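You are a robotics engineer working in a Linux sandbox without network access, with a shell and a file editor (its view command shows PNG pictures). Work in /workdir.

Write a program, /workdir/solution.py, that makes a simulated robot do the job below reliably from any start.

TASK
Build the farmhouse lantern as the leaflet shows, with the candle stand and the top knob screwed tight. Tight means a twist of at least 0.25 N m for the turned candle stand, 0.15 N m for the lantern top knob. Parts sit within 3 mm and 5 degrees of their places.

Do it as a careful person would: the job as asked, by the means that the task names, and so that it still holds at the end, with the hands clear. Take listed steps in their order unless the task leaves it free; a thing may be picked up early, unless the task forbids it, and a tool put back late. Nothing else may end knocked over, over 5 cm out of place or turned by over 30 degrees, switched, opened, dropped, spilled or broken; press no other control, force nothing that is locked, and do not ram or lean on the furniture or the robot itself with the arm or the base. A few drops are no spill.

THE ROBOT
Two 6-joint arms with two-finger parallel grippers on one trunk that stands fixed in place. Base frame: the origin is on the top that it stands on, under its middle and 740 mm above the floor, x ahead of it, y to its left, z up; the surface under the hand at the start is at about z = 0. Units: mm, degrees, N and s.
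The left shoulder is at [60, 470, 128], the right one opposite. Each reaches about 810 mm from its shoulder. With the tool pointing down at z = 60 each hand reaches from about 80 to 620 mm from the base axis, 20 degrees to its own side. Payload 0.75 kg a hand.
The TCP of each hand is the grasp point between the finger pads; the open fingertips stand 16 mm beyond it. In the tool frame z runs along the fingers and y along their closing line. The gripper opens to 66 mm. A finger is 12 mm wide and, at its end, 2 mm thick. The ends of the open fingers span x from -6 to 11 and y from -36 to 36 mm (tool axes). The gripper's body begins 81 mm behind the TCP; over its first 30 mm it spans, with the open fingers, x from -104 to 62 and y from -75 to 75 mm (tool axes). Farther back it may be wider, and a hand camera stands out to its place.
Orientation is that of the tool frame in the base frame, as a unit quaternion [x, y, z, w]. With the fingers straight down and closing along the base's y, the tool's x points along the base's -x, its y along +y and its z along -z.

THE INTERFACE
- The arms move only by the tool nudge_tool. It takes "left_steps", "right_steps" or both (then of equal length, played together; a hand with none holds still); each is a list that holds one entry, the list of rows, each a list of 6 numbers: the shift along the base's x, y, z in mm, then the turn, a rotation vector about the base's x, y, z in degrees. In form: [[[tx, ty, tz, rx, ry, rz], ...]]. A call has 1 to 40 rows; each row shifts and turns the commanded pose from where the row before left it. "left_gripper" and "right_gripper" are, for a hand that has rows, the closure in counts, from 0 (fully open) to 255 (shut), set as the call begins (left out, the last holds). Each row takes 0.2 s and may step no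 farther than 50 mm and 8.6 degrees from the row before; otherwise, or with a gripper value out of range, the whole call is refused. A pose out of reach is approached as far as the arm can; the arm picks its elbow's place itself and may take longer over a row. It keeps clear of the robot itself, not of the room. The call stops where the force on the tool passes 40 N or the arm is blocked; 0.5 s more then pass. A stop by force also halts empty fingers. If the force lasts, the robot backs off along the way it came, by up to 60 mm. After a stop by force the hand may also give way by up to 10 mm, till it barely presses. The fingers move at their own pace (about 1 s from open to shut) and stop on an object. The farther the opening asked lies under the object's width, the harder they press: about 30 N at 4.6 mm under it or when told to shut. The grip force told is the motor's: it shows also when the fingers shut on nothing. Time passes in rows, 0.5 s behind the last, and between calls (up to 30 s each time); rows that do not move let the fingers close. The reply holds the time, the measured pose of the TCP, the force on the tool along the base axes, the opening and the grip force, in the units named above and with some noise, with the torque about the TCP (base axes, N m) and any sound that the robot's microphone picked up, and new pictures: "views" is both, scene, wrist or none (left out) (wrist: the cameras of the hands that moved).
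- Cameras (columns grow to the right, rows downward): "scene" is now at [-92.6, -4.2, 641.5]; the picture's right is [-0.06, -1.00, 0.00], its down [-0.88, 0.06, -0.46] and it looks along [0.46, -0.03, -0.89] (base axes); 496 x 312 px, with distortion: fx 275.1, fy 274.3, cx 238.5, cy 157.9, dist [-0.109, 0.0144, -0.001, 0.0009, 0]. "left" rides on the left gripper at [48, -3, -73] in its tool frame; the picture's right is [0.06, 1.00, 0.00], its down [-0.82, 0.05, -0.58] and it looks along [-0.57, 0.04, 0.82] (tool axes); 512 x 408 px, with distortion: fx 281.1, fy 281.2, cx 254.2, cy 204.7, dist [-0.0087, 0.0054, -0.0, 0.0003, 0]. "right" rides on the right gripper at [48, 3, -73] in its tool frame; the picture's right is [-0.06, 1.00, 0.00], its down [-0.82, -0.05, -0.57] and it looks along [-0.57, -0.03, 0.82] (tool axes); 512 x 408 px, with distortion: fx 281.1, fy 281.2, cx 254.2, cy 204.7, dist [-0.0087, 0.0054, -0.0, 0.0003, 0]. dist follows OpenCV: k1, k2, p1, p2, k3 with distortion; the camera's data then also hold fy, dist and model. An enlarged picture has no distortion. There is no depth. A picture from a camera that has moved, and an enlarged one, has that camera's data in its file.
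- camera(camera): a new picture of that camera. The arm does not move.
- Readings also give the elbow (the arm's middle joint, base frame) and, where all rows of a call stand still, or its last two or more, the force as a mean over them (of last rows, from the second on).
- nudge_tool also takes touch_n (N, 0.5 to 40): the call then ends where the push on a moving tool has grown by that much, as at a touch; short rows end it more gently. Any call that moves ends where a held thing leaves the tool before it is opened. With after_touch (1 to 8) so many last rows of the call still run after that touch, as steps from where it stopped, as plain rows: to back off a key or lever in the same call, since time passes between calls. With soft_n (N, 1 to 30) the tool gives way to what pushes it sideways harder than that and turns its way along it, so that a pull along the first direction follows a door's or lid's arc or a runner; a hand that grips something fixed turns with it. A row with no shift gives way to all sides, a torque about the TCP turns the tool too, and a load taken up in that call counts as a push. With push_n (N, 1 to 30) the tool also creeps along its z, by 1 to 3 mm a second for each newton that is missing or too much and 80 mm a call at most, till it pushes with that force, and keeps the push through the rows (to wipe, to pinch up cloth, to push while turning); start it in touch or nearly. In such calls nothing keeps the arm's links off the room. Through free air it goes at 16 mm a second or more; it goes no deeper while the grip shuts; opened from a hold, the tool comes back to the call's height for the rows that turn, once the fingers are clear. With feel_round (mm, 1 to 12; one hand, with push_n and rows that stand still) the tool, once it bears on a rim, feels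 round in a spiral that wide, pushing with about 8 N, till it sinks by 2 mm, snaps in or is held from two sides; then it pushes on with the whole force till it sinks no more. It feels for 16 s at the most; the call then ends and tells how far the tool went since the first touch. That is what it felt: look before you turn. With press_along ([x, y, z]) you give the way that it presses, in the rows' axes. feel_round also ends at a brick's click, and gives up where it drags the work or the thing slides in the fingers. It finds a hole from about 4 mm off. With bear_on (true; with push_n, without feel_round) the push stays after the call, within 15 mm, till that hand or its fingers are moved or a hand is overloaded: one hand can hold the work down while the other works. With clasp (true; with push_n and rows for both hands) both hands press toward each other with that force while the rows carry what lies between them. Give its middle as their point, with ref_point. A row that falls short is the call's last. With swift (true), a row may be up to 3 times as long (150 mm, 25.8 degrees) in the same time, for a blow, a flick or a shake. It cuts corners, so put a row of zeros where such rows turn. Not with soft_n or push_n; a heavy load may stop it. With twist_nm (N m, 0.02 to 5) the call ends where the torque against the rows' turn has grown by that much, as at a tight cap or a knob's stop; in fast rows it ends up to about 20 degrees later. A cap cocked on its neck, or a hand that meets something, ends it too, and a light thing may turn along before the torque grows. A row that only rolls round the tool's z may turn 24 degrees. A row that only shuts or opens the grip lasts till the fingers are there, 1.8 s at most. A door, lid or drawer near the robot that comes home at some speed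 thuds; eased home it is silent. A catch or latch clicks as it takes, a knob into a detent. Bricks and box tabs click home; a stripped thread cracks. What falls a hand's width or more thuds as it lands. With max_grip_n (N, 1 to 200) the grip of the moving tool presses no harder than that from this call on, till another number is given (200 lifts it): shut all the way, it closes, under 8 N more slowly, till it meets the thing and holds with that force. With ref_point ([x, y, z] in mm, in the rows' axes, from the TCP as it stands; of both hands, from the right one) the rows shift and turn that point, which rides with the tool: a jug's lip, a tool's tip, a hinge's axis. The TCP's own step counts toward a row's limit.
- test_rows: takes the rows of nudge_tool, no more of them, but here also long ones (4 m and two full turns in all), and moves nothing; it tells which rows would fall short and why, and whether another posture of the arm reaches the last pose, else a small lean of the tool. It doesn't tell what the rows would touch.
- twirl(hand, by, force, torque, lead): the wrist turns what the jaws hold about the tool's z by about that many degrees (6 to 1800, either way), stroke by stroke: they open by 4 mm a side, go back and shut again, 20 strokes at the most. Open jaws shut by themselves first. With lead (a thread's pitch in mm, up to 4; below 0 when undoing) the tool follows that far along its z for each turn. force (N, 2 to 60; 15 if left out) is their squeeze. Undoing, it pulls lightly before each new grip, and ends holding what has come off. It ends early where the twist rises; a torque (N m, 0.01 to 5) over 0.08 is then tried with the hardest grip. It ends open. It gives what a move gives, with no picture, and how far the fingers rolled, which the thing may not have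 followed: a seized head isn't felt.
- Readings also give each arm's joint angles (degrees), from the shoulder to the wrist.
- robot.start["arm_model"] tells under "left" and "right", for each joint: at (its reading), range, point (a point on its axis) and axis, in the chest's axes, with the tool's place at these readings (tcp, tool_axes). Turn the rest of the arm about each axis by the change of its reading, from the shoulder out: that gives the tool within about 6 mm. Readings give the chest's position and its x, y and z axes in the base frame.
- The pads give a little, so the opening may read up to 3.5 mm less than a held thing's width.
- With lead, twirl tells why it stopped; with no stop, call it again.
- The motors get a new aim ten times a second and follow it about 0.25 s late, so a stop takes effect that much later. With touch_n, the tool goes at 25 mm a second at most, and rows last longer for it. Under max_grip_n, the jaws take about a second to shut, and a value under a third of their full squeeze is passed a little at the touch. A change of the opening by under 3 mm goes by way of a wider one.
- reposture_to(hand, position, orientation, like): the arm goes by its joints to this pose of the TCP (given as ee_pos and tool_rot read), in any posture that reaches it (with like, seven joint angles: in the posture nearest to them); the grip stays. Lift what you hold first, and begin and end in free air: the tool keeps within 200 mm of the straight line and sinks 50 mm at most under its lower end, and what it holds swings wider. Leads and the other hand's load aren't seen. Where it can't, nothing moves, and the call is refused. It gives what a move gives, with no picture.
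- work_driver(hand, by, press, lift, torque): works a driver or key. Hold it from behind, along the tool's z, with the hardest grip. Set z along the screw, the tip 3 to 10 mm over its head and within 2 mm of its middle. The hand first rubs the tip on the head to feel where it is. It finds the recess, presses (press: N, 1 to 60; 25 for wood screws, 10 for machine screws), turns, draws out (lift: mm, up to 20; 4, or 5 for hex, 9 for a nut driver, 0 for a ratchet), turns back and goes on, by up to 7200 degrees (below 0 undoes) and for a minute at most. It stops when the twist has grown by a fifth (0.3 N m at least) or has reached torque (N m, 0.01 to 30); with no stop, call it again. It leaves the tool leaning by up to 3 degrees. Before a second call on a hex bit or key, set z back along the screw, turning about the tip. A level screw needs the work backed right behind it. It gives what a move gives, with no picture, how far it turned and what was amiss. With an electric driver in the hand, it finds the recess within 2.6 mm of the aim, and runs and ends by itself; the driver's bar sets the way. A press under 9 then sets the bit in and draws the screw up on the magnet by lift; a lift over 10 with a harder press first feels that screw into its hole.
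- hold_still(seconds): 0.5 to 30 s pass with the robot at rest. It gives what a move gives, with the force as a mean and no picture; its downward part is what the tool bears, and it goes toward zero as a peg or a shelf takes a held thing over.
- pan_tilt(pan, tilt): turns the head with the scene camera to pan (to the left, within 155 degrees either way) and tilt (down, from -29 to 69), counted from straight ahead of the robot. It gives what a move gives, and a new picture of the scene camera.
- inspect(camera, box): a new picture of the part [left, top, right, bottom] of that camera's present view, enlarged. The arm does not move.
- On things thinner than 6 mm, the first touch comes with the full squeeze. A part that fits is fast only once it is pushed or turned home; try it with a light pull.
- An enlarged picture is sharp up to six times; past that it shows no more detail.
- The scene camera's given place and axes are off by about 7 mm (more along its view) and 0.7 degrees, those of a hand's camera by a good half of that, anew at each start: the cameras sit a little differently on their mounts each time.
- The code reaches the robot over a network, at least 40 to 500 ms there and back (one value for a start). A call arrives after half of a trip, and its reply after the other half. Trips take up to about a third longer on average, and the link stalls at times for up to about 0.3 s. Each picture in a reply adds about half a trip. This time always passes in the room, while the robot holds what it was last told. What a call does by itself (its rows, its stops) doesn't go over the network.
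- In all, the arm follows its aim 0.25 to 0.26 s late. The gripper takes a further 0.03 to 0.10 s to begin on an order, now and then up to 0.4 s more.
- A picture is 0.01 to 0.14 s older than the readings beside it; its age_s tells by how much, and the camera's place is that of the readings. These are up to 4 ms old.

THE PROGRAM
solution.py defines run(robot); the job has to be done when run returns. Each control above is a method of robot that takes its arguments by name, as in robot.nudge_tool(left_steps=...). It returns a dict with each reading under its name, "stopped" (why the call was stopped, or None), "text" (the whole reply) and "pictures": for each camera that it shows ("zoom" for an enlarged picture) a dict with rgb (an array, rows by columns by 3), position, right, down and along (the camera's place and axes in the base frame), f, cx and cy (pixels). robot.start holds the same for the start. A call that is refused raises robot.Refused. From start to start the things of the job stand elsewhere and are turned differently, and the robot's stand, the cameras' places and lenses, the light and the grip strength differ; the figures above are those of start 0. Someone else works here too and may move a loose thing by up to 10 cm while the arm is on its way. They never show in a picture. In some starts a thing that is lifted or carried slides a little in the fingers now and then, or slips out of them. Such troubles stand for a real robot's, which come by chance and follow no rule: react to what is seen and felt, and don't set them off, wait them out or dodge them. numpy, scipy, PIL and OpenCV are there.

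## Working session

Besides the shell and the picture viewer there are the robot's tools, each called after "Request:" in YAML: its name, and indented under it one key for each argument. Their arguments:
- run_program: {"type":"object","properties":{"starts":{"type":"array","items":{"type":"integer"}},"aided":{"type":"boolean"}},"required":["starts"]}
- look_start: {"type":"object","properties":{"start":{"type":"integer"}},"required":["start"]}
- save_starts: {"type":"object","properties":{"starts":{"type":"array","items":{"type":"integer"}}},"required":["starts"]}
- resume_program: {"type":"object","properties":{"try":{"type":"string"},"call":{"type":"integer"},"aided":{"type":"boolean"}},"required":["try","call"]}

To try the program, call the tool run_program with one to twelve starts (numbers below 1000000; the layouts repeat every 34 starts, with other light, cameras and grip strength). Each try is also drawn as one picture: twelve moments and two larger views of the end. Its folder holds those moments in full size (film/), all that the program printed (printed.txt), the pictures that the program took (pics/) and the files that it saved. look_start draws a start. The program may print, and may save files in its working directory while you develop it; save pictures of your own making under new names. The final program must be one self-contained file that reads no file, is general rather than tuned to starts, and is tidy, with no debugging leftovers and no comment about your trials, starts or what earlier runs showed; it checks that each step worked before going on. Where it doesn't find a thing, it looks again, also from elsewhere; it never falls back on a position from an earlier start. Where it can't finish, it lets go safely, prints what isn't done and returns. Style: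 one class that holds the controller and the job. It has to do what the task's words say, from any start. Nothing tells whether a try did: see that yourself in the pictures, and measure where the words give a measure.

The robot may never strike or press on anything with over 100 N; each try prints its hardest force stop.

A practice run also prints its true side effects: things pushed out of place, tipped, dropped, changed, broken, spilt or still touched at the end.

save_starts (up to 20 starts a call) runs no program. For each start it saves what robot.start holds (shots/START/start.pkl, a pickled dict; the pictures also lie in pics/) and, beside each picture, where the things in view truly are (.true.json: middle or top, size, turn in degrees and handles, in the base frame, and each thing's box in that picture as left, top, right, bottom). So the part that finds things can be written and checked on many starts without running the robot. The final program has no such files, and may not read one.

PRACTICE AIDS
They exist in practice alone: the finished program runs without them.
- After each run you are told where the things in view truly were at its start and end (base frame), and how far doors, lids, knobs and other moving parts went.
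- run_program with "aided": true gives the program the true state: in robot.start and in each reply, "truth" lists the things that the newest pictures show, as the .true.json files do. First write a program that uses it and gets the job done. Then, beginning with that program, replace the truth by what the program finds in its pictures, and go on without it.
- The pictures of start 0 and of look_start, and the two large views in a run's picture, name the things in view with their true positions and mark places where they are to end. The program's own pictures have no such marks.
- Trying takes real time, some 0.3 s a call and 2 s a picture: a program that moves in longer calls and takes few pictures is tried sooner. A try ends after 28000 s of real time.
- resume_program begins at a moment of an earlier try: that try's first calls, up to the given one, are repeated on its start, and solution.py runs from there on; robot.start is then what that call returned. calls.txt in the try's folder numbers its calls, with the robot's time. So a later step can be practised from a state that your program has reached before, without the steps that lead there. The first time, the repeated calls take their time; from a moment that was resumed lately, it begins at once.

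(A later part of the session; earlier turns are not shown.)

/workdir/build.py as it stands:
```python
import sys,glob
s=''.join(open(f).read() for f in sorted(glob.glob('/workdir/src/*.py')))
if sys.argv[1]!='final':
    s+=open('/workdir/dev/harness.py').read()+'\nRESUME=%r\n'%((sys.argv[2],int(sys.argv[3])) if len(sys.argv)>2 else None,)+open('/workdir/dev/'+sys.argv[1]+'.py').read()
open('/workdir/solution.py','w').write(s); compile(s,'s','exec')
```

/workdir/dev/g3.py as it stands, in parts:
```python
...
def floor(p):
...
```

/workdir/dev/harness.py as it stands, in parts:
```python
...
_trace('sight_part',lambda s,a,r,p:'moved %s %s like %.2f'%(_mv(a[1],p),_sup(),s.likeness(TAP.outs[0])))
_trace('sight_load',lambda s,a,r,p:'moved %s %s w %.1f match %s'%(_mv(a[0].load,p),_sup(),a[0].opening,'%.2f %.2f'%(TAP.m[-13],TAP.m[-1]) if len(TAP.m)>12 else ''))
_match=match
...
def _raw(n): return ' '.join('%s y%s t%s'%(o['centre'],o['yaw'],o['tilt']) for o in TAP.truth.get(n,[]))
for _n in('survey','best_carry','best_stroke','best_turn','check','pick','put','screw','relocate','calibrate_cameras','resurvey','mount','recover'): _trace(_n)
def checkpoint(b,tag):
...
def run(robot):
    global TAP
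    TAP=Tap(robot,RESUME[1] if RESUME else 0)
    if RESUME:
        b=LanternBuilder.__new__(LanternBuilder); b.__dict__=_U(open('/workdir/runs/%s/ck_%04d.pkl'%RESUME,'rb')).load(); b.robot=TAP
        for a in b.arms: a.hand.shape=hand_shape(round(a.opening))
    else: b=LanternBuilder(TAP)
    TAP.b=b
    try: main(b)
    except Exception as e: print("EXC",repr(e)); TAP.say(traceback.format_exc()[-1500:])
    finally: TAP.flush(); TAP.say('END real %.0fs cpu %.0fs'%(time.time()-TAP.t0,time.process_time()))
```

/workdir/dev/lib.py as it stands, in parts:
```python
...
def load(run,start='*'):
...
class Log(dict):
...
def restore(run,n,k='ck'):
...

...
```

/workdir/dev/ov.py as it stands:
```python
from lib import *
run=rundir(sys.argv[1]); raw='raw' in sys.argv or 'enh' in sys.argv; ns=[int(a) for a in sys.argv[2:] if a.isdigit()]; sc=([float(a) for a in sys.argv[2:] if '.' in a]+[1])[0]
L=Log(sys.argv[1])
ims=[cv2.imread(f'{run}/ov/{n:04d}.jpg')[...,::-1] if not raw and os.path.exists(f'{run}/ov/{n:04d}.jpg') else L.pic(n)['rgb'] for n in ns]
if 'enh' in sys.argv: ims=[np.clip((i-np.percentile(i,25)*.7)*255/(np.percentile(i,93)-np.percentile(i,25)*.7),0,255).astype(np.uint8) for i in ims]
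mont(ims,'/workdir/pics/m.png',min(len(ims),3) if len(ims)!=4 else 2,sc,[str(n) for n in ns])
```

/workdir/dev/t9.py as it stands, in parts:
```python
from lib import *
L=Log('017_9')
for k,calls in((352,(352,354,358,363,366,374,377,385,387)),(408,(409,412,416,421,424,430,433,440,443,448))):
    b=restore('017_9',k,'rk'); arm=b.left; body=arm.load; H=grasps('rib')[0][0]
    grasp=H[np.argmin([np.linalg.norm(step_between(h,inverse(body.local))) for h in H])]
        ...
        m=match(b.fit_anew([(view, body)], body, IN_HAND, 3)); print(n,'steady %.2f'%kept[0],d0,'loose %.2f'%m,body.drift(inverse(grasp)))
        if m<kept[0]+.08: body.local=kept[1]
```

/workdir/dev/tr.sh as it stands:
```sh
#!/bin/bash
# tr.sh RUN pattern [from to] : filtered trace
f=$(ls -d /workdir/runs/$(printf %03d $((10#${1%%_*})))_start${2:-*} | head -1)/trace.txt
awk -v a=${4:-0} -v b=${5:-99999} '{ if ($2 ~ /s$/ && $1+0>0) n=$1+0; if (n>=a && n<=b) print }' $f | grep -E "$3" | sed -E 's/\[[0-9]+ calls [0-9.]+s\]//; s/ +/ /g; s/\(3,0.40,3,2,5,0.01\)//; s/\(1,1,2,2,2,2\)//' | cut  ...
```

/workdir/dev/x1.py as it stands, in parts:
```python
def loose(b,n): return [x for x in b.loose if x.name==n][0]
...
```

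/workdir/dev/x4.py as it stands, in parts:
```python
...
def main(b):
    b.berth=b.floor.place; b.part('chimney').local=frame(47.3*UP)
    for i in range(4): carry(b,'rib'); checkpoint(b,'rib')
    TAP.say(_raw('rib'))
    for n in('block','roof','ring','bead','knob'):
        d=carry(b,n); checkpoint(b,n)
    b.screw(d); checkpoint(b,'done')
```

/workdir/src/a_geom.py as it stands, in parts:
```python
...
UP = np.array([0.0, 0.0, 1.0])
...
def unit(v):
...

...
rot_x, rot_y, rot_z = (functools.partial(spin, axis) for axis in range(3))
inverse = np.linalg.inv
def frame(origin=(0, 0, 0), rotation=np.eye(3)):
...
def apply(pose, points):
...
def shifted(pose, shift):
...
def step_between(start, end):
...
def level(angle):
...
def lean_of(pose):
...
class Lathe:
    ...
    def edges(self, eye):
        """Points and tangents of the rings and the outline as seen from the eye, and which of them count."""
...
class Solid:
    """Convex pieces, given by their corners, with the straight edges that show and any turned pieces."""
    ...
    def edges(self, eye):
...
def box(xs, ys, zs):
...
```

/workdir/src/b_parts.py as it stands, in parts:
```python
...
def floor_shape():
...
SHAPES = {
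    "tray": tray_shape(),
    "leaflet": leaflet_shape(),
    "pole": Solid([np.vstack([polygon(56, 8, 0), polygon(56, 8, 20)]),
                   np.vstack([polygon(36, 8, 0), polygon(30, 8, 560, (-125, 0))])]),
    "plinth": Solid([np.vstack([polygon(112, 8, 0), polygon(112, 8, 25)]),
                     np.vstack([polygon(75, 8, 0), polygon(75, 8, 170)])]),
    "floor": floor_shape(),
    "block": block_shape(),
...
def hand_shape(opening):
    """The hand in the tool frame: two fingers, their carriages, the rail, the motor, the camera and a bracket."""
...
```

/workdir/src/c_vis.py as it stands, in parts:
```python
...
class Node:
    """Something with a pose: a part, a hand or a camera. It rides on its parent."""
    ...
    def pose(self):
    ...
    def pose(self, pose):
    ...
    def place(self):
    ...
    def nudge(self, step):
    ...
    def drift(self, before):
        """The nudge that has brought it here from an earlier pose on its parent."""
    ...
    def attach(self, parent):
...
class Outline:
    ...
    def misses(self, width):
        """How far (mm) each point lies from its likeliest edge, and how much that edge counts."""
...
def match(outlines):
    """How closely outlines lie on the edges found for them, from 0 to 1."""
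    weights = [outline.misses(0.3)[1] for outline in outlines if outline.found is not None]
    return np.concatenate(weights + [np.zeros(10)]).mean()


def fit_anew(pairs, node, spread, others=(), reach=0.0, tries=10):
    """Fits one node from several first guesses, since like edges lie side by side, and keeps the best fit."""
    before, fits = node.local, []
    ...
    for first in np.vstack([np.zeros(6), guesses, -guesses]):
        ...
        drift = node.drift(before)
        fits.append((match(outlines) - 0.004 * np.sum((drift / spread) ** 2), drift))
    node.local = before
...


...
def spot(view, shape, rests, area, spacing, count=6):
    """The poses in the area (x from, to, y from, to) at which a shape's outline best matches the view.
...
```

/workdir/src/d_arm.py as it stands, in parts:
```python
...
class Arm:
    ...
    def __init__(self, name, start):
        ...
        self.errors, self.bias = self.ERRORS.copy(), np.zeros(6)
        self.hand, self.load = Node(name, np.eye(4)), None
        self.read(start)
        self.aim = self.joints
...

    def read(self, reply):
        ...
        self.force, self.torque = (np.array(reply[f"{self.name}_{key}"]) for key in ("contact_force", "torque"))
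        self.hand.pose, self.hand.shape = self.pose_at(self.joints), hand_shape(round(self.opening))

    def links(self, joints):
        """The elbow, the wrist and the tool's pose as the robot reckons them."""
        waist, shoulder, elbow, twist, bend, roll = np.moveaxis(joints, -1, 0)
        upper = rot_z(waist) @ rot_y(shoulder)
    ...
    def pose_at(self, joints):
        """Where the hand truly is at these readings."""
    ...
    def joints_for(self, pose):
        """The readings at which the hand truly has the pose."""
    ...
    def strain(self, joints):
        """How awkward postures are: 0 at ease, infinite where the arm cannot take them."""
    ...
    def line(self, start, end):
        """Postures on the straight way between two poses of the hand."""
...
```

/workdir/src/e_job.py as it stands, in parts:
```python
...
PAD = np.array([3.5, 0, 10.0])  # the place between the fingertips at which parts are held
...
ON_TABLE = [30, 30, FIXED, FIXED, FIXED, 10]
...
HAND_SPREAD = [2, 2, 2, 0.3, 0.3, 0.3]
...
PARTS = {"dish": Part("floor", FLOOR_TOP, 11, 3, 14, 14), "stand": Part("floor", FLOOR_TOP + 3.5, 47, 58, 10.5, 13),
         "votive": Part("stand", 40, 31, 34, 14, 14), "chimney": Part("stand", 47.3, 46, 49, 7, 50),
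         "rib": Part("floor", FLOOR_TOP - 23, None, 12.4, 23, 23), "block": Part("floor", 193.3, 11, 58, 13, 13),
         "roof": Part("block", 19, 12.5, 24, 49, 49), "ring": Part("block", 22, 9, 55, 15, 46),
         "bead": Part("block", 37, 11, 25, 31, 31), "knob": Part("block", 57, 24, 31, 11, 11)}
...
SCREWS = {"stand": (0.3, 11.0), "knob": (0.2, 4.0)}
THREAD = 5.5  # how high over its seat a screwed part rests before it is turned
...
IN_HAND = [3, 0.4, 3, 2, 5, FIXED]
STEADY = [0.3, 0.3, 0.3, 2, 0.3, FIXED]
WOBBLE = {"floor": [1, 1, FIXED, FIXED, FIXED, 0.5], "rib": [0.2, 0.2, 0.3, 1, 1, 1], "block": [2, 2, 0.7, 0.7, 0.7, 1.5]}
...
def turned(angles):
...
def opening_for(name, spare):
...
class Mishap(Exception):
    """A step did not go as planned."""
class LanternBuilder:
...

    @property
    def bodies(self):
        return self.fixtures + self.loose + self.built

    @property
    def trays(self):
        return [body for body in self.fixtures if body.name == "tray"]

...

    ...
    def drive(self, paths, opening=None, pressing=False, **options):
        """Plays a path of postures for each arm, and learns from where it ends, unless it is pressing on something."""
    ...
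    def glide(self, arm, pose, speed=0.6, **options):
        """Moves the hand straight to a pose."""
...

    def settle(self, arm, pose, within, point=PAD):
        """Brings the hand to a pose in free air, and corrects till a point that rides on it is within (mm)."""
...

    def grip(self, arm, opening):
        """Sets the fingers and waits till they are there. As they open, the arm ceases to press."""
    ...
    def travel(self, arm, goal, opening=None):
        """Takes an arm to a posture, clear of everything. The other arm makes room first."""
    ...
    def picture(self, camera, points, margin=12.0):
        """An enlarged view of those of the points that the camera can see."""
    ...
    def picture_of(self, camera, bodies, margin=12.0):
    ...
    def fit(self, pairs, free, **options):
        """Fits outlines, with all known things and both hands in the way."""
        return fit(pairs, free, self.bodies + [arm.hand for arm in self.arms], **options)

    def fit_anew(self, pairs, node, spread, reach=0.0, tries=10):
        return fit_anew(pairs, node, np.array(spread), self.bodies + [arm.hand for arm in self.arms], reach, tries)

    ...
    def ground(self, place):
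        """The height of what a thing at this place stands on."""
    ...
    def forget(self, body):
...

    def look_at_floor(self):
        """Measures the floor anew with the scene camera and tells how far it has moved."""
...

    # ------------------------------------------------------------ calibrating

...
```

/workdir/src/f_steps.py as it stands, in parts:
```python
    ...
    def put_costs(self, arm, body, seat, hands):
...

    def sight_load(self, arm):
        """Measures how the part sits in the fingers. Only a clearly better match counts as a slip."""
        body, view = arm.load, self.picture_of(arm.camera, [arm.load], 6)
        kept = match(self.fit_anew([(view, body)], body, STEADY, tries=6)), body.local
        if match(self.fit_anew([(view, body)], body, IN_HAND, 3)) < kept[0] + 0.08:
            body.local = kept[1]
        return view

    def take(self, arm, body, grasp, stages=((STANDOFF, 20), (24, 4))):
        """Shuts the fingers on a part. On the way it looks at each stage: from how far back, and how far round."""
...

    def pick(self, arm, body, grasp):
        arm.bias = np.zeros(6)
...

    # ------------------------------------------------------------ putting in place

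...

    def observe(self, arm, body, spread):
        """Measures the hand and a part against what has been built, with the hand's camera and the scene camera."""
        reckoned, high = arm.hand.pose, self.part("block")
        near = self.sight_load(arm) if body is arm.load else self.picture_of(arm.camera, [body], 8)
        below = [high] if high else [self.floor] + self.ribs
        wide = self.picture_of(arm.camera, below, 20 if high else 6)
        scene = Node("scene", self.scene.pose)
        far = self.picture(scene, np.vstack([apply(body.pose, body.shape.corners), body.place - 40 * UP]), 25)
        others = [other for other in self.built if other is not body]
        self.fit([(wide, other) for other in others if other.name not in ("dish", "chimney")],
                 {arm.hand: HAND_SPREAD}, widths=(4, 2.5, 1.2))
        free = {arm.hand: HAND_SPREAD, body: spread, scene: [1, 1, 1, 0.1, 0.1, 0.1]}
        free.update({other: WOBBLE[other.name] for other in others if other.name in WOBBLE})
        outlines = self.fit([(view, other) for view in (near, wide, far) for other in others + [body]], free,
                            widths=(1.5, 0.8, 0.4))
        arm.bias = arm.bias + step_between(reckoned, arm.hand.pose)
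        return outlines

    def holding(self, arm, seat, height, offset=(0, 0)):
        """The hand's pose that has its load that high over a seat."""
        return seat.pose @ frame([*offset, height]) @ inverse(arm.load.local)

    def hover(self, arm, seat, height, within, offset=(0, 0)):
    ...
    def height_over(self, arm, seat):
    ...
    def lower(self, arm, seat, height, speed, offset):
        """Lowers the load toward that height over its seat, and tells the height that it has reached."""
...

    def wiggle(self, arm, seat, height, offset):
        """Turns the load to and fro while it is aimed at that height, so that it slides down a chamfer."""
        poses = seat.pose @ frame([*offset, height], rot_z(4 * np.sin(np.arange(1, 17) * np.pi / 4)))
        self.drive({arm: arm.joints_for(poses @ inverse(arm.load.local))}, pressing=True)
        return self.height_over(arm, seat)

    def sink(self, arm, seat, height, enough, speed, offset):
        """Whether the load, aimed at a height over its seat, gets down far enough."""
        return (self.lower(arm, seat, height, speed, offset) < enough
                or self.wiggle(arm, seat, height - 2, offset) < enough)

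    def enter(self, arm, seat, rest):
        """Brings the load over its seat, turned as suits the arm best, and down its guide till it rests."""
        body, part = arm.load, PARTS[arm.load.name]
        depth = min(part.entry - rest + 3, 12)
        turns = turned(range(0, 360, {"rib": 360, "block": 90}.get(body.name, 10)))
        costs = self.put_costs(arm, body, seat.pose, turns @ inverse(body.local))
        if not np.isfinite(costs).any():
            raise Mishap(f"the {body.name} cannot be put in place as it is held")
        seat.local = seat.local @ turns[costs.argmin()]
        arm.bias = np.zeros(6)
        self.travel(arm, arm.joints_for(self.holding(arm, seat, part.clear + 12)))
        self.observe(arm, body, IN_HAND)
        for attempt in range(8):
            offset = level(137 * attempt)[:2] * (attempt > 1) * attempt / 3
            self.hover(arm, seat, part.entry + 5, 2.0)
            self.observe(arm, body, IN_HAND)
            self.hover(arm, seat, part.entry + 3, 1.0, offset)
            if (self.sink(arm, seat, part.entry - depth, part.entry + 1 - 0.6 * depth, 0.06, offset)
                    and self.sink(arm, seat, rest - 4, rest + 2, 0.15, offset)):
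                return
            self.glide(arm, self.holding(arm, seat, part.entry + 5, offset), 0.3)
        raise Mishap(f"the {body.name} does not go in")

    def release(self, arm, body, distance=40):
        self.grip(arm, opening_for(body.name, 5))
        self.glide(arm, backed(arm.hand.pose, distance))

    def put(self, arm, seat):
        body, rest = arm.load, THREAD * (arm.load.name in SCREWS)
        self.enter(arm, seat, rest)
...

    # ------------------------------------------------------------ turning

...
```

```bash
cd /workdir && W=250 dev/tr.sh 18 9 'sight_load|observe|l:|rel' 424 500 | grep -v -E 'lower|wiggle' | head -60; python3 dev/ov.py 018_9 432 446 448 450 453 454
```

```text
 427 885s sight_part left rib 20 () -> . moved [-2.1 -0.5 0.1 -0.3 0.1 0.1] l:rib 0.86/184 like 0.58
 429 888s sight_part left rib 4 (.) -> . moved [ 2.1 0.9 1.7 0.2 -0. 0.6] l:rib 0.85/185 like 0.50
 433 894s sight_load left -> . moved [ 0. -0.9 -0. -0.2 -0. -0. ] l:rib 0.93/134 w 13.1 match 0.67 0.67
 436 909s sight_load left -> . moved [-0.1 -0. -0. 0.3 0.2 0. ] l:rib 0.80/134 w 13.1 match 0.51 0.58
 438 909s observe left rib  -> bias [ 0.5 -0.3 -0.9 -0.1 -0.4 -0.6] body [-0.8 -0. -1.3 0.5 0.7 -0. ]
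 l:flo 0.71/51 l:dis 0.75/71 l:sta 0.80/49 l:rib 0.80/137 l:flo 0.73/51 l:dis 0.68/71 l:sta 0.80/49 l:rib 0.80/137 s:flo 0.84/82 s:dis 0.38/109 s:sta 0.83/217 s:vot 0.61/100 s:chi 0.55/218 s:rib 0.62/133 s:rib 0.95/182 s:rib 0.83/139
 rel [ 18. -45.8 131.8] true [ 19. -45. 131.] tilt 1.9/2 yaw -70.0
 440 912s sight_load left -> . moved [-0.1 0. -0. -0. 0. 0. ] l:rib 0.77/134 w 13.1 match 0.53 0.56
 442 912s observe left rib  -> bias [ 0.6 -0.9 -0.9 -0. -0.4 -0.8] body [ 0.4 0. 0.9 -0.1 -0.2 -0. ]
 l:flo 0.73/49 l:dis 0.67/70 l:sta 0.81/53 l:rib 0.74/136 l:flo 0.71/49 l:dis 0.71/70 l:sta 0.91/53 l:rib 0.75/136 s:flo 0.82/80 s:dis 0.38/105 s:sta 0.83/217 s:vot 0.61/104 s:chi 0.53/215 s:rib 0.67/134 s:rib 0.96/184 s:rib 0.89/139
 rel [ 16.3 -43.3 133.7] true [ 18. -42. 133.] tilt 0.2/1 yaw -69.0
 446 920s sight_load left -> . moved [ 0.1 -0. 0. 0. 0.1 0. ] l:rib 0.75/134 w 13.1 match 0.49 0.56
 448 923s sight_load left -> . moved [-0.5 0. 3.5 -1.2 -2.8 0. ] l:rib 0.84/113 w 13.1 match 0.49 0.63
 450 928s sight_load left -> . moved [-0.7 -0.1 1.4 -0.2 -2.2 0. ] l:rib 0.87/105 w 13.2 match 0.51 0.62
 455 936s sight_load left -> . moved [ 0. 0.3 -0.1 -4.7 -0.3 -0. ] l:rib 0.86/77 w 13.5 match 0.59 0.63
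 457 936s observe left rib  -> bias [ 0.5 2.3 -1.1 -0.5 -0.9 -1. ] body [ 0.2 0.1 -2.3 -4.3 -0.6 -0. ]
 l:flo 0.28/58 l:dis 0.57/81 l:sta 0.39/36 l:rib 0.91/76 l:flo 0.34/58 l:dis 0.57/81 l:sta 0.31/36 l:rib 0.91/76 s:flo 0.47/72 s:dis 0.45/76 s:sta 0.30/216 s:vot 0.20/102 s:chi 0.28/219 s:rib 0.26/134 s:rib 0.36/184 s:rib 0.48/119
 rel [ 13.2 -35.6 128.3] true [ 16. -38. 126.] tilt 5.2/4 yaw -69.0
 461 945s sight_load left -> . moved [-0. 0. 0. -0.8 0. 0. ] l:rib 0.94/64 w 13.6 match 0.65 0.64
 463 948s sight_load left -> . moved [ 0. -0. 0.1 1.3 0. 0. ] l:rib 0.95/65 w 13.4 match 0.67 0.68
 465 953s sight_load left -> . moved [-0.1 -0. -0. 1.2 -0.2 0. ] l:rib 0.99/75 w 13.2 match 0.61 0.64
 471 962s sight_load left -> . moved [-0.1 0.1 -0.1 -2.4 -0.1 0. ] l:rib 0.94/66 w 13.7 match 0.62 0.64
 473 962s observe left rib  -> bias [ 1. 1.9 -4. 0.6 -0.9 -1.4] body [-0.1 0.3 2.5 -3.1 -1.1 -0. ]
 l:flo 0.33/67 l:dis 0.49/78 l:sta 0.55/38 l:rib 0.93/68 l:flo 0.33/67 l:dis 0.50/78 l:sta 0.47/38 l:rib 0.96/68 s:flo 0.24/79 s:dis 0.25/109 s:sta 0.33/222 s:vot 0.32/111 s:chi 0.31/219 s:rib 0.24/137 s:rib 0.34/188 s:rib 0.38/121
 rel [ 14.1 -42.5 129.3] true [ 18. -42. 127.] tilt 2.0/2 yaw -69.0
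 479 973s sight_load left -> . moved [-0.1 -0.1 -0.1 1.5 -0.2 0. ] l:rib 0.96/77 w 13.7 match 0.61 0.66
 481 978s sight_load left -> . moved [-0.2 -0.1 -0.1 2.3 -0.2 0. ] l:rib 0.82/92 w 13.2 match 0.53 0.58
 487 987s sight_load left -> . moved [ 2.3 -0.2 -4.1 2.6 2.7 -0. ] l:rib 0.84/123 w 13.1 match 0.48 0.56
 489 987s observe left rib  -> bias [-4.3 -1.2 -1.4 0.2 -0.9 -1.6] body [ 1.9 -0.2 -3.8 2.5 2.9 -0. ]
 l:flo 0.75/60 l:dis 0.64/78 l:sta 0.69/61 l:rib 0.84/122 l:flo 0.75/60 l:dis 0.51/78 l:sta 0.74/61 l:rib 0.84/122 s:flo 0.42/77 s:dis 0.24/108 s:sta 0.34/221 s:vot 0.24/116 s:chi 0.35/224 s:rib 0.33/135 s:rib 0.23/188 s:rib 0.85/109
 rel [ 16.2 -48.3 137.7] true [ 20. -43. 135.] tilt 3.1/3 yaw -70.0
 495 999s sight_load left -> . moved [ 0.1 0. -0. 1.1 0. -0. ] l:rib 0.80/122 w 13.1 match 0.52 0.53
 497 1004s sight_load left -> . moved [ 0.1 0. -0. 0.4 -0. -0. ] l:rib 0.85/119 w 13.1 match 0.55 0.53
 500 1008s sight_load left -> . moved [ 0. -0. -0. -0.3 0. -0. ] l:rib 0.82/119 w 12.9 match 0.56 0.56Traceback (most recent call last):
  File "/workdir/dev/ov.py", line 4, in <module>
    ims=[cv2.imread(f'{run}/ov/{n:04d}.jpg')[...,::-1] if not raw and os.path.exists(f'{run}/ov/{n:04d}.jpg') else L.pic(n)['rgb'] for n in ns]
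                                                                                                                   ~~~~~^^^
  File "/workdir/dev/lib.py", line 69, in pic
    def pic(s,n): return list(s.reply(n)['pictures'].values())[0]
                         ~~~~~~~~~~~~~~~~~~~~~~~~~~~~~~~~~~~~~^^^
IndexError: list index out of range
```

View /workdir/pics/m.png

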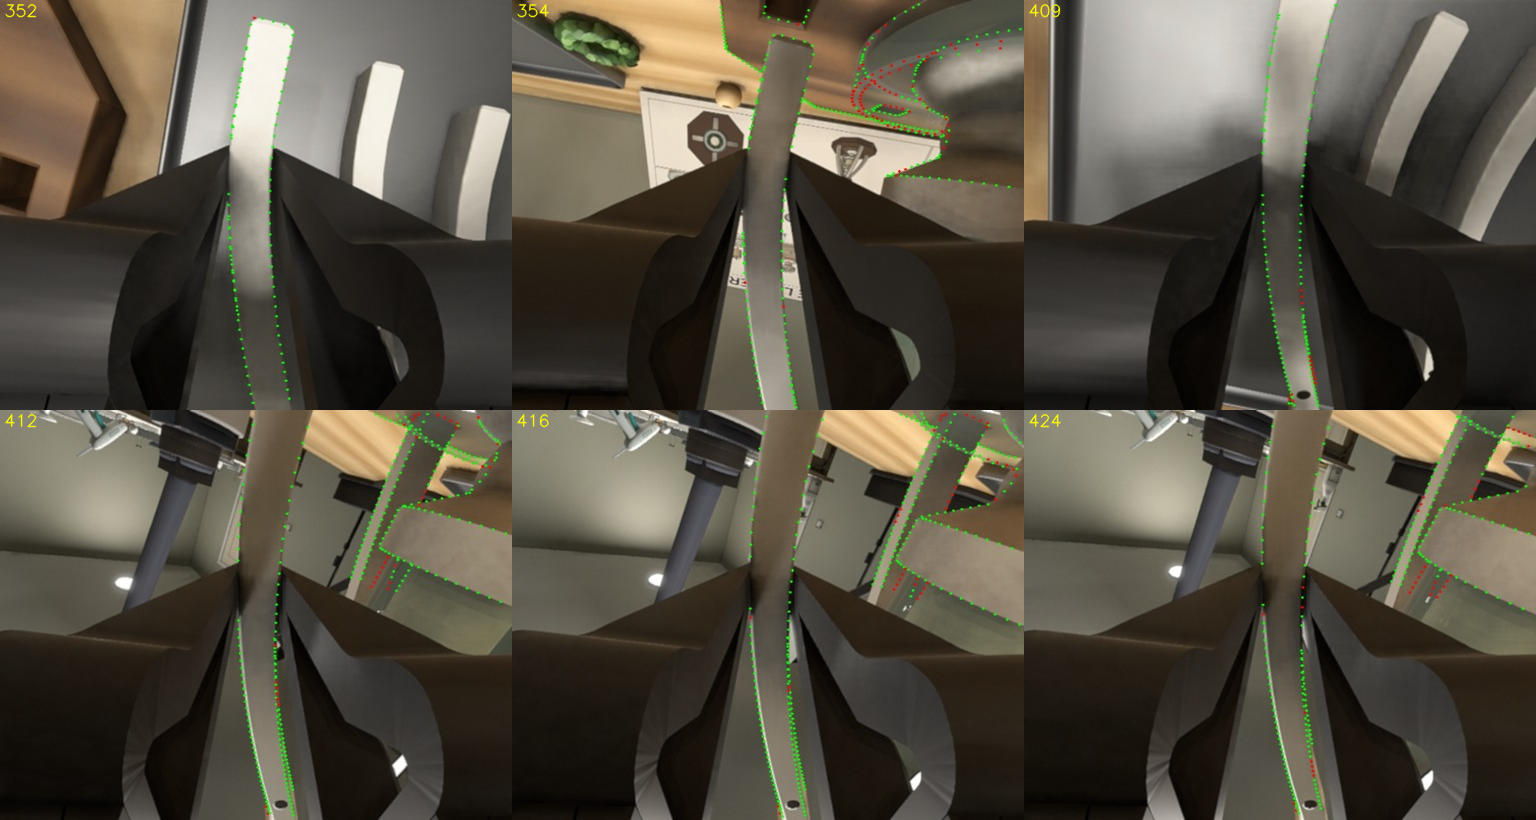

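```bash
cd /workdir && python3 dev/ov.py 018_9 433 440 446 448 442 457 1.2
```

```text
(no output)
```

View /workdir/pics/m.png

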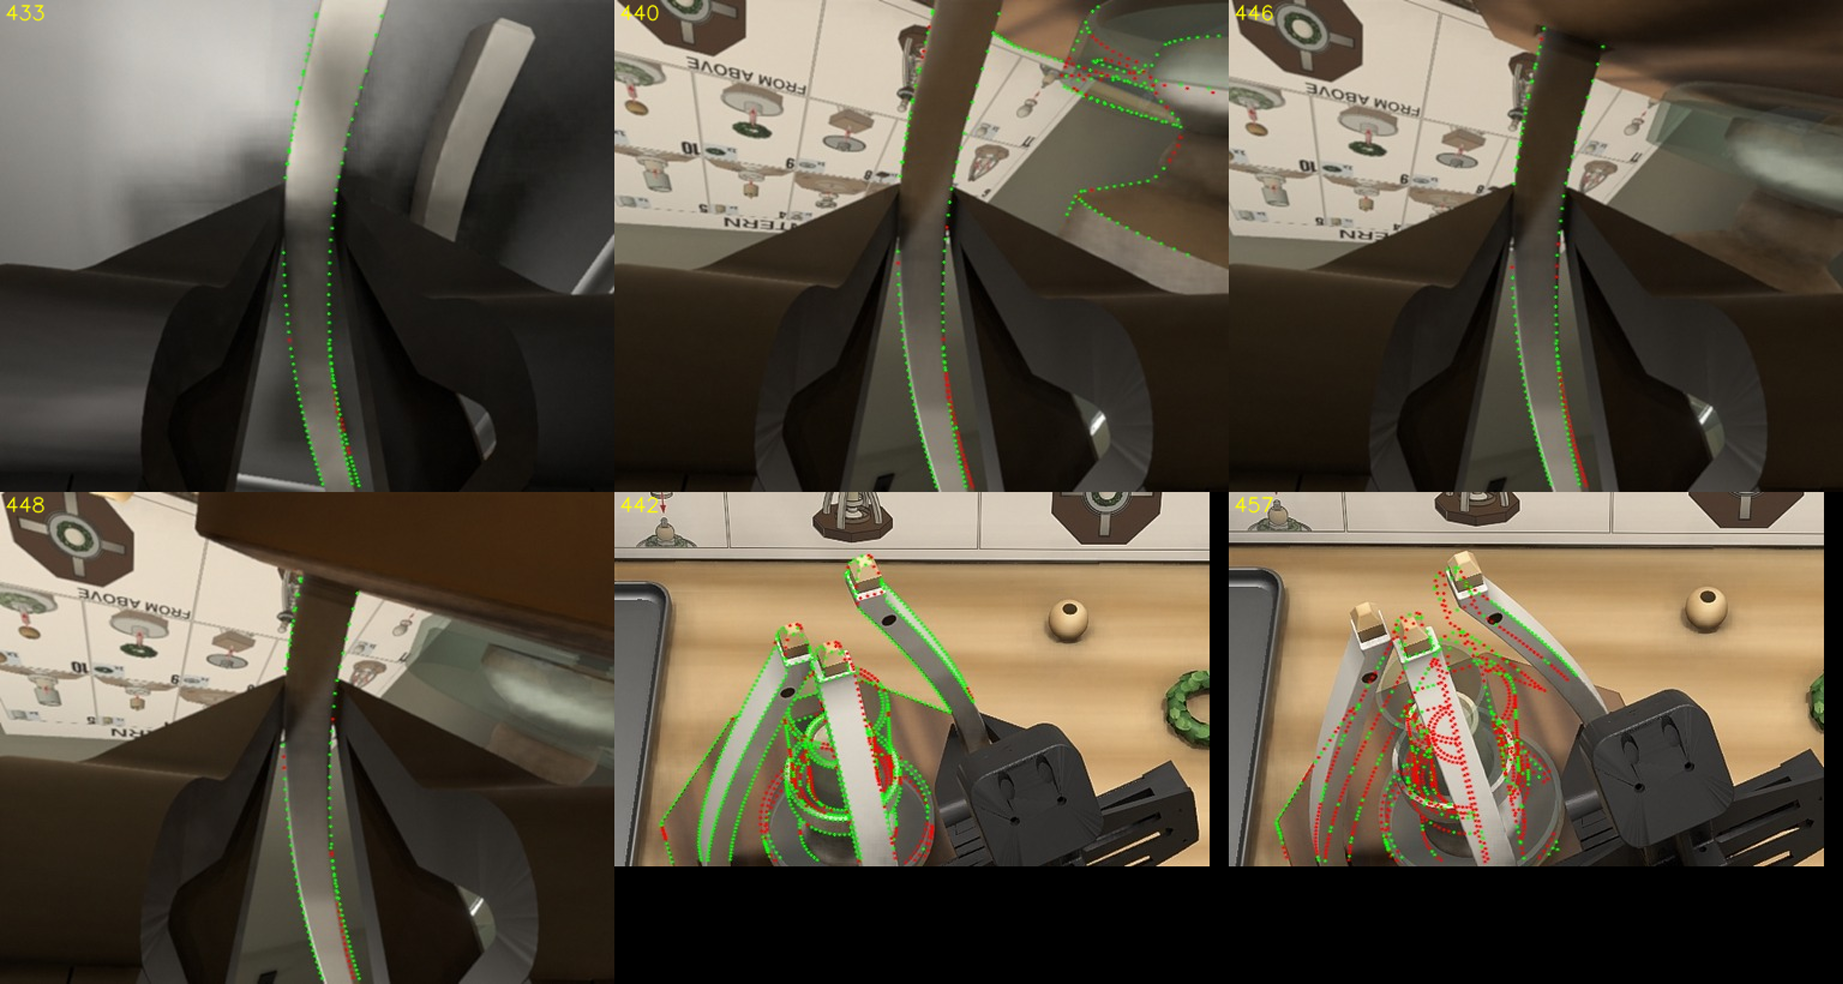

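```bash
cd /workdir && python3 - <<'E'
p='src/c_vis.py'; s=open(p).read()
s=s.replace('''    """How closely outlines lie on the edges found for them, from 0 to 1."""
    weights = [outline.misses(0.3)[1] for outline in outlines if outline.found is not None]
    return np.concatenate(weights + [np.zeros(10)]).mean()
''','''    """How many points of the outlines lie closely on the edges found for them."""
    return sum(outline.misses(0.3)[1].sum() for outline in outlines if outline.found is not None)
''')
s=s.replace("fits.append((match(outlines) - 0.004 * np.sum((drift / spread) ** 2), drift))","fits.append((match(outlines) * (1 - 0.01 * np.sum((drift / spread) ** 2)), drift))")
open(p,'w').write(s)
p='src/f_steps.py'; s=open(p).read()
s=s.replace("< kept[0] + 0.08:","< 1.2 * kept[0]:")
open(p,'w').write(s)
p='dev/t9.py'; s=open(p).read()
s=s.replace("m<kept[0]+.08","m<kept[0]*1.2")
s=s.replace("L=Log('017_9')\nfor k,calls in((352,(352,354,358,363,366,374,377,385,387)),(408,(409,412,416,421,424,430,433,440,443,448))):\n    b=restore('017_9',k,'rk')","for run,k,calls in(('017_9',352,(352,354,358,363,366,374,377,385,387)),('017_9',408,(409,412,416,421,424,430,433,440,443,448)),('018_9',433,(433,436,440,446,448,450))):\n    L=Log(run); b=restore(run,k,'rk')")
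open(p,'w').write(s)
E
cd dev && python3 replay.py 18_9 433 && python3 t9.py
```

```text
grasp [-1.26  0.   42.  ] 60.29423492740497 drift [ 2.13  0.    0.29 -0.3  -0.08 -0.07]
352 steady 56.68 [ 2.07 -0.91  0.33  0.12 -0.09  0.  ] loose 56.61 [ 1.73 -0.92 -0.64  0.3   0.21 -0.  ]
354 steady 32.23 [ 2.06 -0.73 -0.02  2.61  0.27 -0.  ] loose 63.73 [ 0.88 -0.87  1.88  2.13  7.51 -0.17]
358 steady 57.72 [ 1.01 -0.87  2.    2.2   7.51 -0.16] loose 58.42 [ 1.85 -1.03  5.12  1.5   7.45 -0.21]
363 steady 52.83 [ 1.11 -0.77  1.97  3.15  7.65 -0.11] loose 56.77 [ 1.59 -0.67  1.03  3.42  8.13 -0.1 ]
366 steady 56.23 [ 1.36 -0.78  2.26  2.82  7.71 -0.13] loose 61.49 [ 1.97 -0.8   2.68  2.76  7.96 -0.14]
374 steady 50.63 [ 1.45 -0.74  2.21  3.27  7.88 -0.1 ] loose 58.37 [ 2.09 -1.02  5.12  2.6   9.21 -0.19]
377 steady 55.12 [ 1.59 -0.76  2.34  3.15  7.97 -0.11] loose 63.03 [ 1.81 -1.04  5.12  2.48  9.31 -0.2 ]
385 steady 49.69 [ 1.67 -0.77  2.31  2.99  8.13 -0.13] loose 54.06 [ 1.42 -0.69  0.89  3.33  9.27 -0.14]
387 steady 41.75 [ 1.75 -0.8   2.24  2.93  8.22 -0.14] loose 50.05 [ 2.18 -0.35 -2.97  3.95 13.19 -0.19]
grasp [-7.9  0.  72. ] 80.37918454696042 drift [-0.39  0.    0.37 -0.25  0.12 -0.13]
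409 steady 76.63 [-0.31 -0.51  0.34 -2.3   0.16 -0.  ] loose 77.11 [-0.01 -0.54 -0.11 -2.18  0.54  0.  ]
412 steady 69.25 [ 0.02 -0.68  0.32 -2.19  0.64  0.01] loose 92.92 [ 1.64 -0.6   2.3  -2.31  1.12  0.02]
416 steady 84.94 [ 1.74 -0.61  2.28 -2.31  1.23  0.02] loose 87.57 [ 1.62 -0.64  0.86 -2.04  1.9   0.03]
421 steady 67.91 [ 1.88 -0.47  2.28 -3.58  1.42  0.01] loose 84.73 [ 1.57 -0.61 -1.39 -2.82  3.31  0.08]
424 steady 89.03 [ 1.49 -0.62 -1.38 -2.77  3.23  0.08] loose 86.48 [ 1.15 -0.58 -1.11 -2.84  3.01  0.07]
430 steady 85.56 [ 1.41 -0.6  -1.35 -2.83  3.12  0.07] loose 82.32 [ 0.98 -0.58 -1.7  -2.8   3.1   0.07]
433 steady 84.05 [ 1.38 -0.59 -1.35 -2.74  3.16  0.07] loose 78.95 [ 0.12 -0.73 -4.31 -2.3   4.69  0.12]
440 steady 83.87 [ 1.29 -0.61 -1.36 -2.86  3.13  0.07] loose 83.22 [ 0.69 -0.6  -1.49 -2.9   2.99  0.07]
443 steady 87.67 [ 1.27 -0.61 -1.38 -2.8   3.16  0.07] loose 85.04 [ 1.11 -0.59 -0.86 -2.92  2.75  0.06]
448 steady 78.61 [ 1.3  -0.63 -1.38 -3.51  3.23  0.06] loose 79.75 [ 1.31 -0.62 -1.02 -3.58  3.11  0.05]
grasp [-2.71  0.   50.  ] 80.17865251336637 drift [-0.28  0.   -1.29  0.    0.05  0.  ]
433 steady 95.82 [-0.27 -0.89 -1.31 -0.23  0.04 -0.  ] loose 96.38 [-0.32 -0.92 -1.27 -0.25  0.09 -0.  ]
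436 steady 73.48 [-0.33 -0.89 -1.32  0.07  0.24  0.  ] loose 82.74 [-0.43 -0.97 -1.73  0.25  1.27  0.  ]
440 steady 76.76 [-0.35 -0.91 -1.31  0.1   0.44  0.  ] loose 80.40 [-0.52 -1.01 -1.18  0.1   1.3   0.  ]
446 steady 74.34 [-0.19 -0.92 -1.27  0.15  0.63  0.  ] loose 80.05 [ 1.14 -1.02  0.87 -0.12  0.68 -0.  ]
448 steady 68.32 [-0.   -0.95 -1.22  0.19  0.8   0.  ] loose 75.77 [-1.06 -0.9   1.79 -1.04 -1.97 -0.  ]
450 steady 72.57 [ 0.14 -1.07 -1.21  0.58  0.7   0.  ] loose 76.49 [ 1.36 -1.08  0.25  0.33 -0.59  0.01]
```

```bash
cd /workdir
python3 - <<'E'
p='src/f_steps.py'; s=open(p).read()
a=s.index('    def sight_load('); b=s.index('    def take(')
s=s[:a]+'''    def sight_load(self, arm):
        """Looks how the part sits in the fingers. Only a far better match counts as a slip."""
        body, view = arm.load, self.picture_of(arm.camera, [arm.load], 6)
        kept = match(self.fit_anew([(view, body)], body, STEADY, tries=6)), body.local
        if match(self.fit_anew([(view, body)], body, IN_HAND, 3)) < 1.5 * kept[0]:
            body.local = kept[1]

'''+s[b:]
a=s.index('    def pick('); b=s.index('    # ------------------------------------------------------------ putting')
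s=s[:a]+'''    def hold(self, arm, body, grasp):
        """Notes a part as the hand's load. The pads have centred it and turned it flat to themselves."""
        body.attach(arm.hand)
        along = unit(grasp[2, :3] * [1, 0, 1])
        body.pivot, body.axes = apply(grasp, PAD), np.c_[np.cross([0, 1, 0], along), [0, 1, 0], along]
        drift, body.local = body.drift(inverse(grasp)), inverse(grasp)
        body.nudge(drift * [1, 0, 1, 0, 1, 0])
        self.forget(body)
        self.loose.append(body)
        arm.load = body

    def pick(self, arm, body, grasp):
        arm.bias = np.zeros(6)
        self.take(arm, body, grasp)
        self.hold(arm, body, grasp)
        arm.source = arm.hand.pose
        self.retreat(arm, 70 * UP)
        self.sight_load(arm)

'''+s[b:]
a=s.index('    def observe('); b=s.index('    def holding(')
s=s[:a]+'''    def observe(self, arm, body, spread):
        """Measures the hand and a part against what has been built, with the hand's camera and the scene camera.

        Returns the part's outlines."""
        reckoned, high = arm.hand.pose, self.part("block")
        near = self.picture_of(arm.camera, [body], 8)
        wide = self.picture_of(arm.camera, [high] if high else [self.floor] + self.ribs, 20 if high else 6)
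        scene = Node("scene", self.scene.pose)
        far = self.picture(scene, np.vstack([apply(body.pose, body.shape.corners), body.place - 40 * UP]), 25)
        others = [other for other in self.built if other is not body]
        plain = [other for other in others if other.name not in ("dish", "chimney")]
        free = {arm.hand: HAND_SPREAD, scene: [1, 1, 1, 0.1, 0.1, 0.1]}
        self.fit([(view, other) for view in (wide, far) for other in plain], free, widths=(4, 2.5, 1.2))
        self.fit_anew([(near, body), (far, body)], body, spread, 3)
        free.update({other: WOBBLE[other.name] for other in others if other.name in WOBBLE})
        outlines = self.fit([(view, other) for other in others + [body] for view in (near, wide, far)],
                            {**free, body: spread}, widths=(1.5, 0.8, 0.4))
        arm.bias = arm.bias + step_between(reckoned, arm.hand.pose)
        return outlines[-3:]

'''+s[b:]
a=s.index('    def wiggle('); b=s.index('    # ------------------------------------------------------------ turning')
s=s[:a]+'''    def wiggle(self, arm, seat, height, offset):
        """Turns the load to and fro while it is aimed at that height, so that it slides down a chamfer."""
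        poses = seat.pose @ frame([*offset, height], rot_z(4 * np.sin(np.arange(1, 17) * np.pi / 4)))
        self.drive({arm: arm.joints_for(poses @ inverse(arm.load.local))}, pressing=True)
        return self.height_over(arm, seat)

    def sink(self, arm, seat, height, enough, speed, offset):
        """Lowers the load, with a wiggle where it stays higher than enough, and tells the height that it has reached."""
        reached = self.lower(arm, seat, height, speed, offset)
        return reached if reached < enough else self.wiggle(arm, seat, height - 2, offset)

    def approach(self, arm, seat):
        """Brings the load over its seat, turned as suits the arm best, and follows the lantern if that has been moved."""
        body = arm.load
        turns = turned(range(0, 360, {"rib": 360, "block": 90}.get(body.name, 10)))
        arm.bias = np.zeros(6)
        for _ in range(4):
            costs = self.put_costs(arm, body, seat.pose, turns @ inverse(body.local))
            if not np.isfinite(costs).any():
                break
            seat.local = seat.local @ turns[costs.argmin()]
            self.travel(arm, arm.joints_for(self.holding(arm, seat, PARTS[body.name].clear + 12)))
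            if self.look_at_floor() < 6:
                self.observe(arm, body, IN_HAND)
                return
        raise Mishap(f"the {body.name} cannot be put in place as it is held")

    def enter(self, arm, seat, rest):
        """Takes the load into its guide and down to the height at which it rests."""
        part = PARTS[arm.load.name]
        depth = min(part.entry - rest + 3, 12)
        inside = part.entry + 1 - 0.6 * depth
        for attempt in range(6):
            offset = level(137 * attempt)[:2] * (attempt > 1) * attempt / 3
            self.hover(arm, seat, part.entry + 5, 2.0)
            if attempt:
                self.look_at_floor()
            self.observe(arm, arm.load, IN_HAND)
            self.hover(arm, seat, part.entry + 3, 1.0, offset)
            if (self.sink(arm, seat, part.entry - depth, inside, 0.06, offset) < inside
                    and self.sink(arm, seat, rest - 5, rest + 2, 0.15, offset) < max(rest + 2, inside - 4)):
                return
            self.glide(arm, self.holding(arm, seat, part.entry + 5, offset), 0.3)
        raise Mishap(f"the {arm.load.name} does not go in")

    def release(self, arm, body, distance=40):
        arm.load = None
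        self.grip(arm, opening_for(body.name, 5))
        self.retreat(arm, -distance * arm.hand.pose[:3, 2])

    def seated(self, arm, body, seat, rest):
        """Whether a part that the hand has let go of sits in its place."""
        if agreement(self.observe(arm, body, [1, 1, 2, 2, 2, 1])) < 0.35:
            self.forget(body)
            raise Mishap(f"the {body.name} did not stay in its place")
        off = inverse(seat.pose) @ body.pose
        return off[2, 3] < rest + 2 and lean_of(off) < 4

    def put(self, arm, seat):
        """Puts the load in its place. Where it stays high, the hand takes it again and works it down."""
        body, rest = arm.load, THREAD * (arm.load.name in SCREWS)
        self.approach(arm, seat)
        self.enter(arm, seat, rest)
        for _ in range(3):
            grasp = inverse(body.local)
            body.attach(seat.parent)
            body.local, body.pivot = shifted(seat.local, rest * UP), 10 * UP
            self.release(arm, body)
            self.forget(body)
            self.built.append(body)
            if self.seated(arm, body, seat, rest):
                return
            self.settle(arm, body.pose @ grasp, 1.5)
            self.grip(arm, 0)
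            self.hold(arm, body, grasp)
            self.wiggle(arm, seat, rest - 10, (0, 0))
        raise Mishap(f"the {body.name} does not go home")

    def set_down(self, arm, hand):
        """Puts the load down on the table with the hand in about that pose."""
        body = arm.load
        corners = apply(hand @ body.local, body.shape.corners)
        hand = shifted(hand, max(self.ground(corners.mean(axis=0)) - corners[:, 2].min(), 0) * UP)
        self.travel(arm, arm.joints_for(shifted(hand, 30 * UP)))
        self.glide(arm, shifted(hand, -2 * UP), 0.3, pressing=True)
        body.attach(None)
        self.release(arm, body)

'''+s[b:]
open(p,'w').write(s)

p='src/c_vis.py'; s=open(p).read()
s=s.replace('''def fit_anew(''','''def agreement(outlines):
    """The share of all the outlines' points that lie on edges."""
    return sum(o.support * len(o.points) for o in outlines) / max(sum(len(o.points) for o in outlines), 10)


def fit_anew(''',1)
open(p,'w').write(s)

p='src/d_arm.py'; s=open(p).read()
s=s.replace('''        self.hand, self.load = Node(name, np.eye(4)), None
''','''        self.hand, self.forearm = Node(name, np.eye(4)), Node("forearm", np.eye(4), SHAPES["forearm"])
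        self.load = self.source = None  # what the hand holds, and the pose in which it took that up
''')
s=s.replace('''        self.hand.pose, self.hand.shape = self.pose_at(self.joints), hand_shape(round(self.opening))
''','''        self.hand.pose, self.hand.shape = self.pose_at(self.joints), hand_shape(round(self.opening))
        waist, shoulder, elbow = (self.joints + self.errors[:6])[:3]
        self.forearm.pose = frame(self.links(self.joints + self.errors[:6])[0] + self.errors[12:],
                                  rot_z(waist) @ rot_y(shoulder + elbow - 90))
''')
open(p,'w').write(s)

p='src/b_parts.py'; s=open(p).read()
s=s.replace('''    "floor": floor_shape(),''','''    "forearm": Solid([box([-25, 320], [-32, 32], [-25, 25])]),
    "floor": floor_shape(),''')
open(p,'w').write(s)

p='src/e_job.py'; s=open(p).read()
s=s.replace('''        """Fits outlines, with all known things and both hands in the way."""
        return fit(pairs, free, self.bodies + [arm.hand for arm in self.arms], **options)
''','''        return fit(pairs, free, self.screens, **options)
''')
s=s.replace("np.array(spread), self.bodies + [arm.hand for arm in self.arms], reach, tries)","np.array(spread), self.screens, reach, tries)")
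s=s.replace('''    @property
    def trays(self):''','''    @property
    def screens(self):
        """All that may stand in the way of a camera."""
        return self.bodies + [link for arm in self.arms for link in (arm.hand, arm.forearm)]

    @property
    def trays(self):''')
s=s.replace('''    def settle(self''','''    def retreat(self, arm, shift):
        """Shifts the hand that far, or as much of the way as the arm can follow."""
        for share in (1, 0.7, 0.4, 0.2):
            goal = shifted(arm.hand.pose, share * shift)
            if arm.strain(arm.line(arm.hand.pose, goal)).max() < arm.strain(arm.joints) + 8:
                break
        self.glide(arm, goal)

    def settle(self''')
a=s.index('    def look_at_floor('); b=s.index('    # ------------------------------------------------------------ calibrating')
s=s[:a]+'''    def measure_floor(self, view, reach):
        """Fits the floor, with all that stands on it, and tells how well that matches the view."""
        self.fit([(view, self.floor)], {self.floor: ON_TABLE}, reach=reach, widths=(2.5, 1.2))
        plain = [body for body in self.built if body.name in ("floor", "stand")]
        return agreement(self.fit([(view, body) for body in plain], {self.floor: ON_TABLE}, widths=(1.2, 0.6, 0.35)))

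    def look_at_floor(self):
        """Measures the floor anew with the scene camera and tells how far it has moved."""
        before = self.floor.pose
        best = self.measure_floor(self.picture_of(self.scene, [self.floor]), 6), self.floor.pose
        if best[0] < 0.6:
            view, (x, y, _) = self.picture_of(self.scene, [self.floor], 110), before[:3, 3]
            rests = frame(rotation=rot_z(np.arange(-45, 45, 3.0)) @ before[:3, :3])
            self.floor.pose = spot(view, self.floor.shape, rests, (x - 120, x + 120, y - 120, y + 120), 60, 1)[0]
            self.fit([(view, self.floor)], {self.floor: ON_TABLE}, widths=(5, 2.5, 1.2))
            other = self.measure_floor(self.picture_of(self.scene, [self.floor]), 6), self.floor.pose
            best = max(best, other, key=lambda item: item[0])
        if best[0] < 0.4:
            self.floor.pose = before
            raise Mishap("the lantern floor is out of sight")
        self.floor.pose = best[1]
        return np.linalg.norm(self.floor.place - before[:3, 3])

'''+s[b:]
open(p,'w').write(s)

p='dev/harness.py'; s=open(p).read()
s=s.replace("'check','pick'","'seated','pick'")
s=s.replace("        for a in b.arms: a.hand.shape=hand_shape(round(a.opening))\n","        for a in b.arms: a.hand.shape=hand_shape(round(a.opening)); a.__dict__.setdefault('forearm',Node('forearm',frame([0,0,2000]),SHAPES['forearm'])); a.__dict__.setdefault('source',None)\n")
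s=s.replace("'%.2f %.2f'%(TAP.m[-13],TAP.m[-1])","'%.0f %.0f'%(TAP.m[-13],TAP.m[-1])")
open(p,'w').write(s)
p='dev/lib.py'; s=open(p).read()
s=s.replace("    for a in b.arms: a.hand.shape=hand_shape(round(a.opening))\n","    for a in b.arms: a.hand.shape=hand_shape(round(a.opening)); a.__dict__.setdefault('forearm',Node('forearm',frame([0,0,2000]),SHAPES['forearm'])); a.__dict__.setdefault('source',None)\n")
open(p,'w').write(s)
p='dev/x4.py'; s=open(p).read()
s=s.replace("for i in range(4):","while len(b.ribs)<4:")
open(p,'w').write(s)
E
python3 build.py x4 018_start9 410 && ls runs/018_start9
```

```text
calls.txt
ck_0373.pkl
ck_0410.pkl
film
film.png
log.pkl
ov
pics
printed.txt
rk_0433.pkl
solution.py
trace.txt
```

```bash
cd /workdir && python3 - <<'E'
p='src/f_steps.py'; s=open(p).read()
s=s.replace('''            self.release(arm, body)
            self.forget(body)
            self.built.append(body)
''','''            self.forget(body)
            self.built.append(body)
            self.release(arm, body)
''')
open(p,'w').write(s)
E
python3 build.py x4 018_start9 410
```

```text
(no output)
```

Request:
resume_program:
  try: "018_start9"
  call: 410
  aided: true

```text
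start 9: the program ran to its end; ended at 947 s after 55 calls; force stops 0; side effects: none; picture: runs/019_start9/film.png
truly, at the start (base frame, mm): lantern floor middle [263.0, 11.0, 22.0], turned -166.0 degrees; small glass dish middle [408.0, -270.0, 12.0], turned 0.0 degrees; flameless votive middle [599.0, -274.0, 29.0], turned -176.0 degrees; glass chimney middle [278.0, -155.0, 31.0], turned 86.0 degrees; lantern rib middle [320.0, 366.0, 13.0], turned -90.0 degrees; lantern rib middle [328.0, 319.0, 13.0], turned -90.0 degrees; lantern rib middle [320.0, 272.0, 13.0], turned -90.0 degrees; lantern rib middle [328.0, 225.0, 13.0], turned -90.0 degrees; lantern crown block middle [298.0, -284.0, 38.0], turned 146.0 degrees; tin lantern roof middle [219.0, -424.0, 13.0], turned -120.0 degrees; boxwood ring middle [380.0, -170.0, 7.0], turned -55.0 degrees; large spacer bead middle [445.0, -89.0, 10.0], turned 24.0 degrees; turned candle stand middle [204.0, -308.0, 31.0], turned -136.0 degrees; lantern top knob middle [222.0, 498.0, 20.0], turned 40.0 degrees; lantern parts tray middle [320.0, -335.0, 7.0], turned -90.0 degrees; lantern rib tray middle [320.0, 295.0, 7.0], turned -90.0 degrees
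truly, at the end (base frame, mm): lantern floor middle [294.0, 43.0, 22.0], turned 22.0 degrees; small glass dish middle [293.0, 42.0, 37.0], turned -126.0 degrees; flameless votive middle [295.0, 43.0, 101.0], turned 113.0 degrees; glass chimney middle [295.0, 42.0, 111.0], turned 60.0 degrees; lantern rib middle [320.0, 366.0, 13.0], turned -90.0 degrees; lantern rib middle [310.0, 1.0, 106.0], turned -68.0 degrees; lantern rib middle [277.0, 84.0, 106.0], turned 112.0 degrees; lantern rib middle [252.0, 26.0, 106.0], turned -158.0 degrees; lantern crown block middle [298.0, -284.0, 38.0], turned 146.0 degrees; tin lantern roof middle [219.0, -424.0, 13.0], turned -121.0 degrees; boxwood ring middle [380.0, -170.0, 7.0], turned -55.0 degrees; large spacer bead middle [445.0, -89.0, 10.0], turned 24.0 degrees; turned candle stand middle [294.0, 43.0, 60.0], turned 27.0 degrees; lantern top knob middle [222.0, 498.0, 20.0], turned 40.0 degrees; lantern leaflet middle [596.0, 5.0, 133.0], turned -91.0 degrees; lantern parts tray middle [320.0, -335.0, 7.0], turned -90.0 degrees
EXC Mishap('no free way for the left arm')
```

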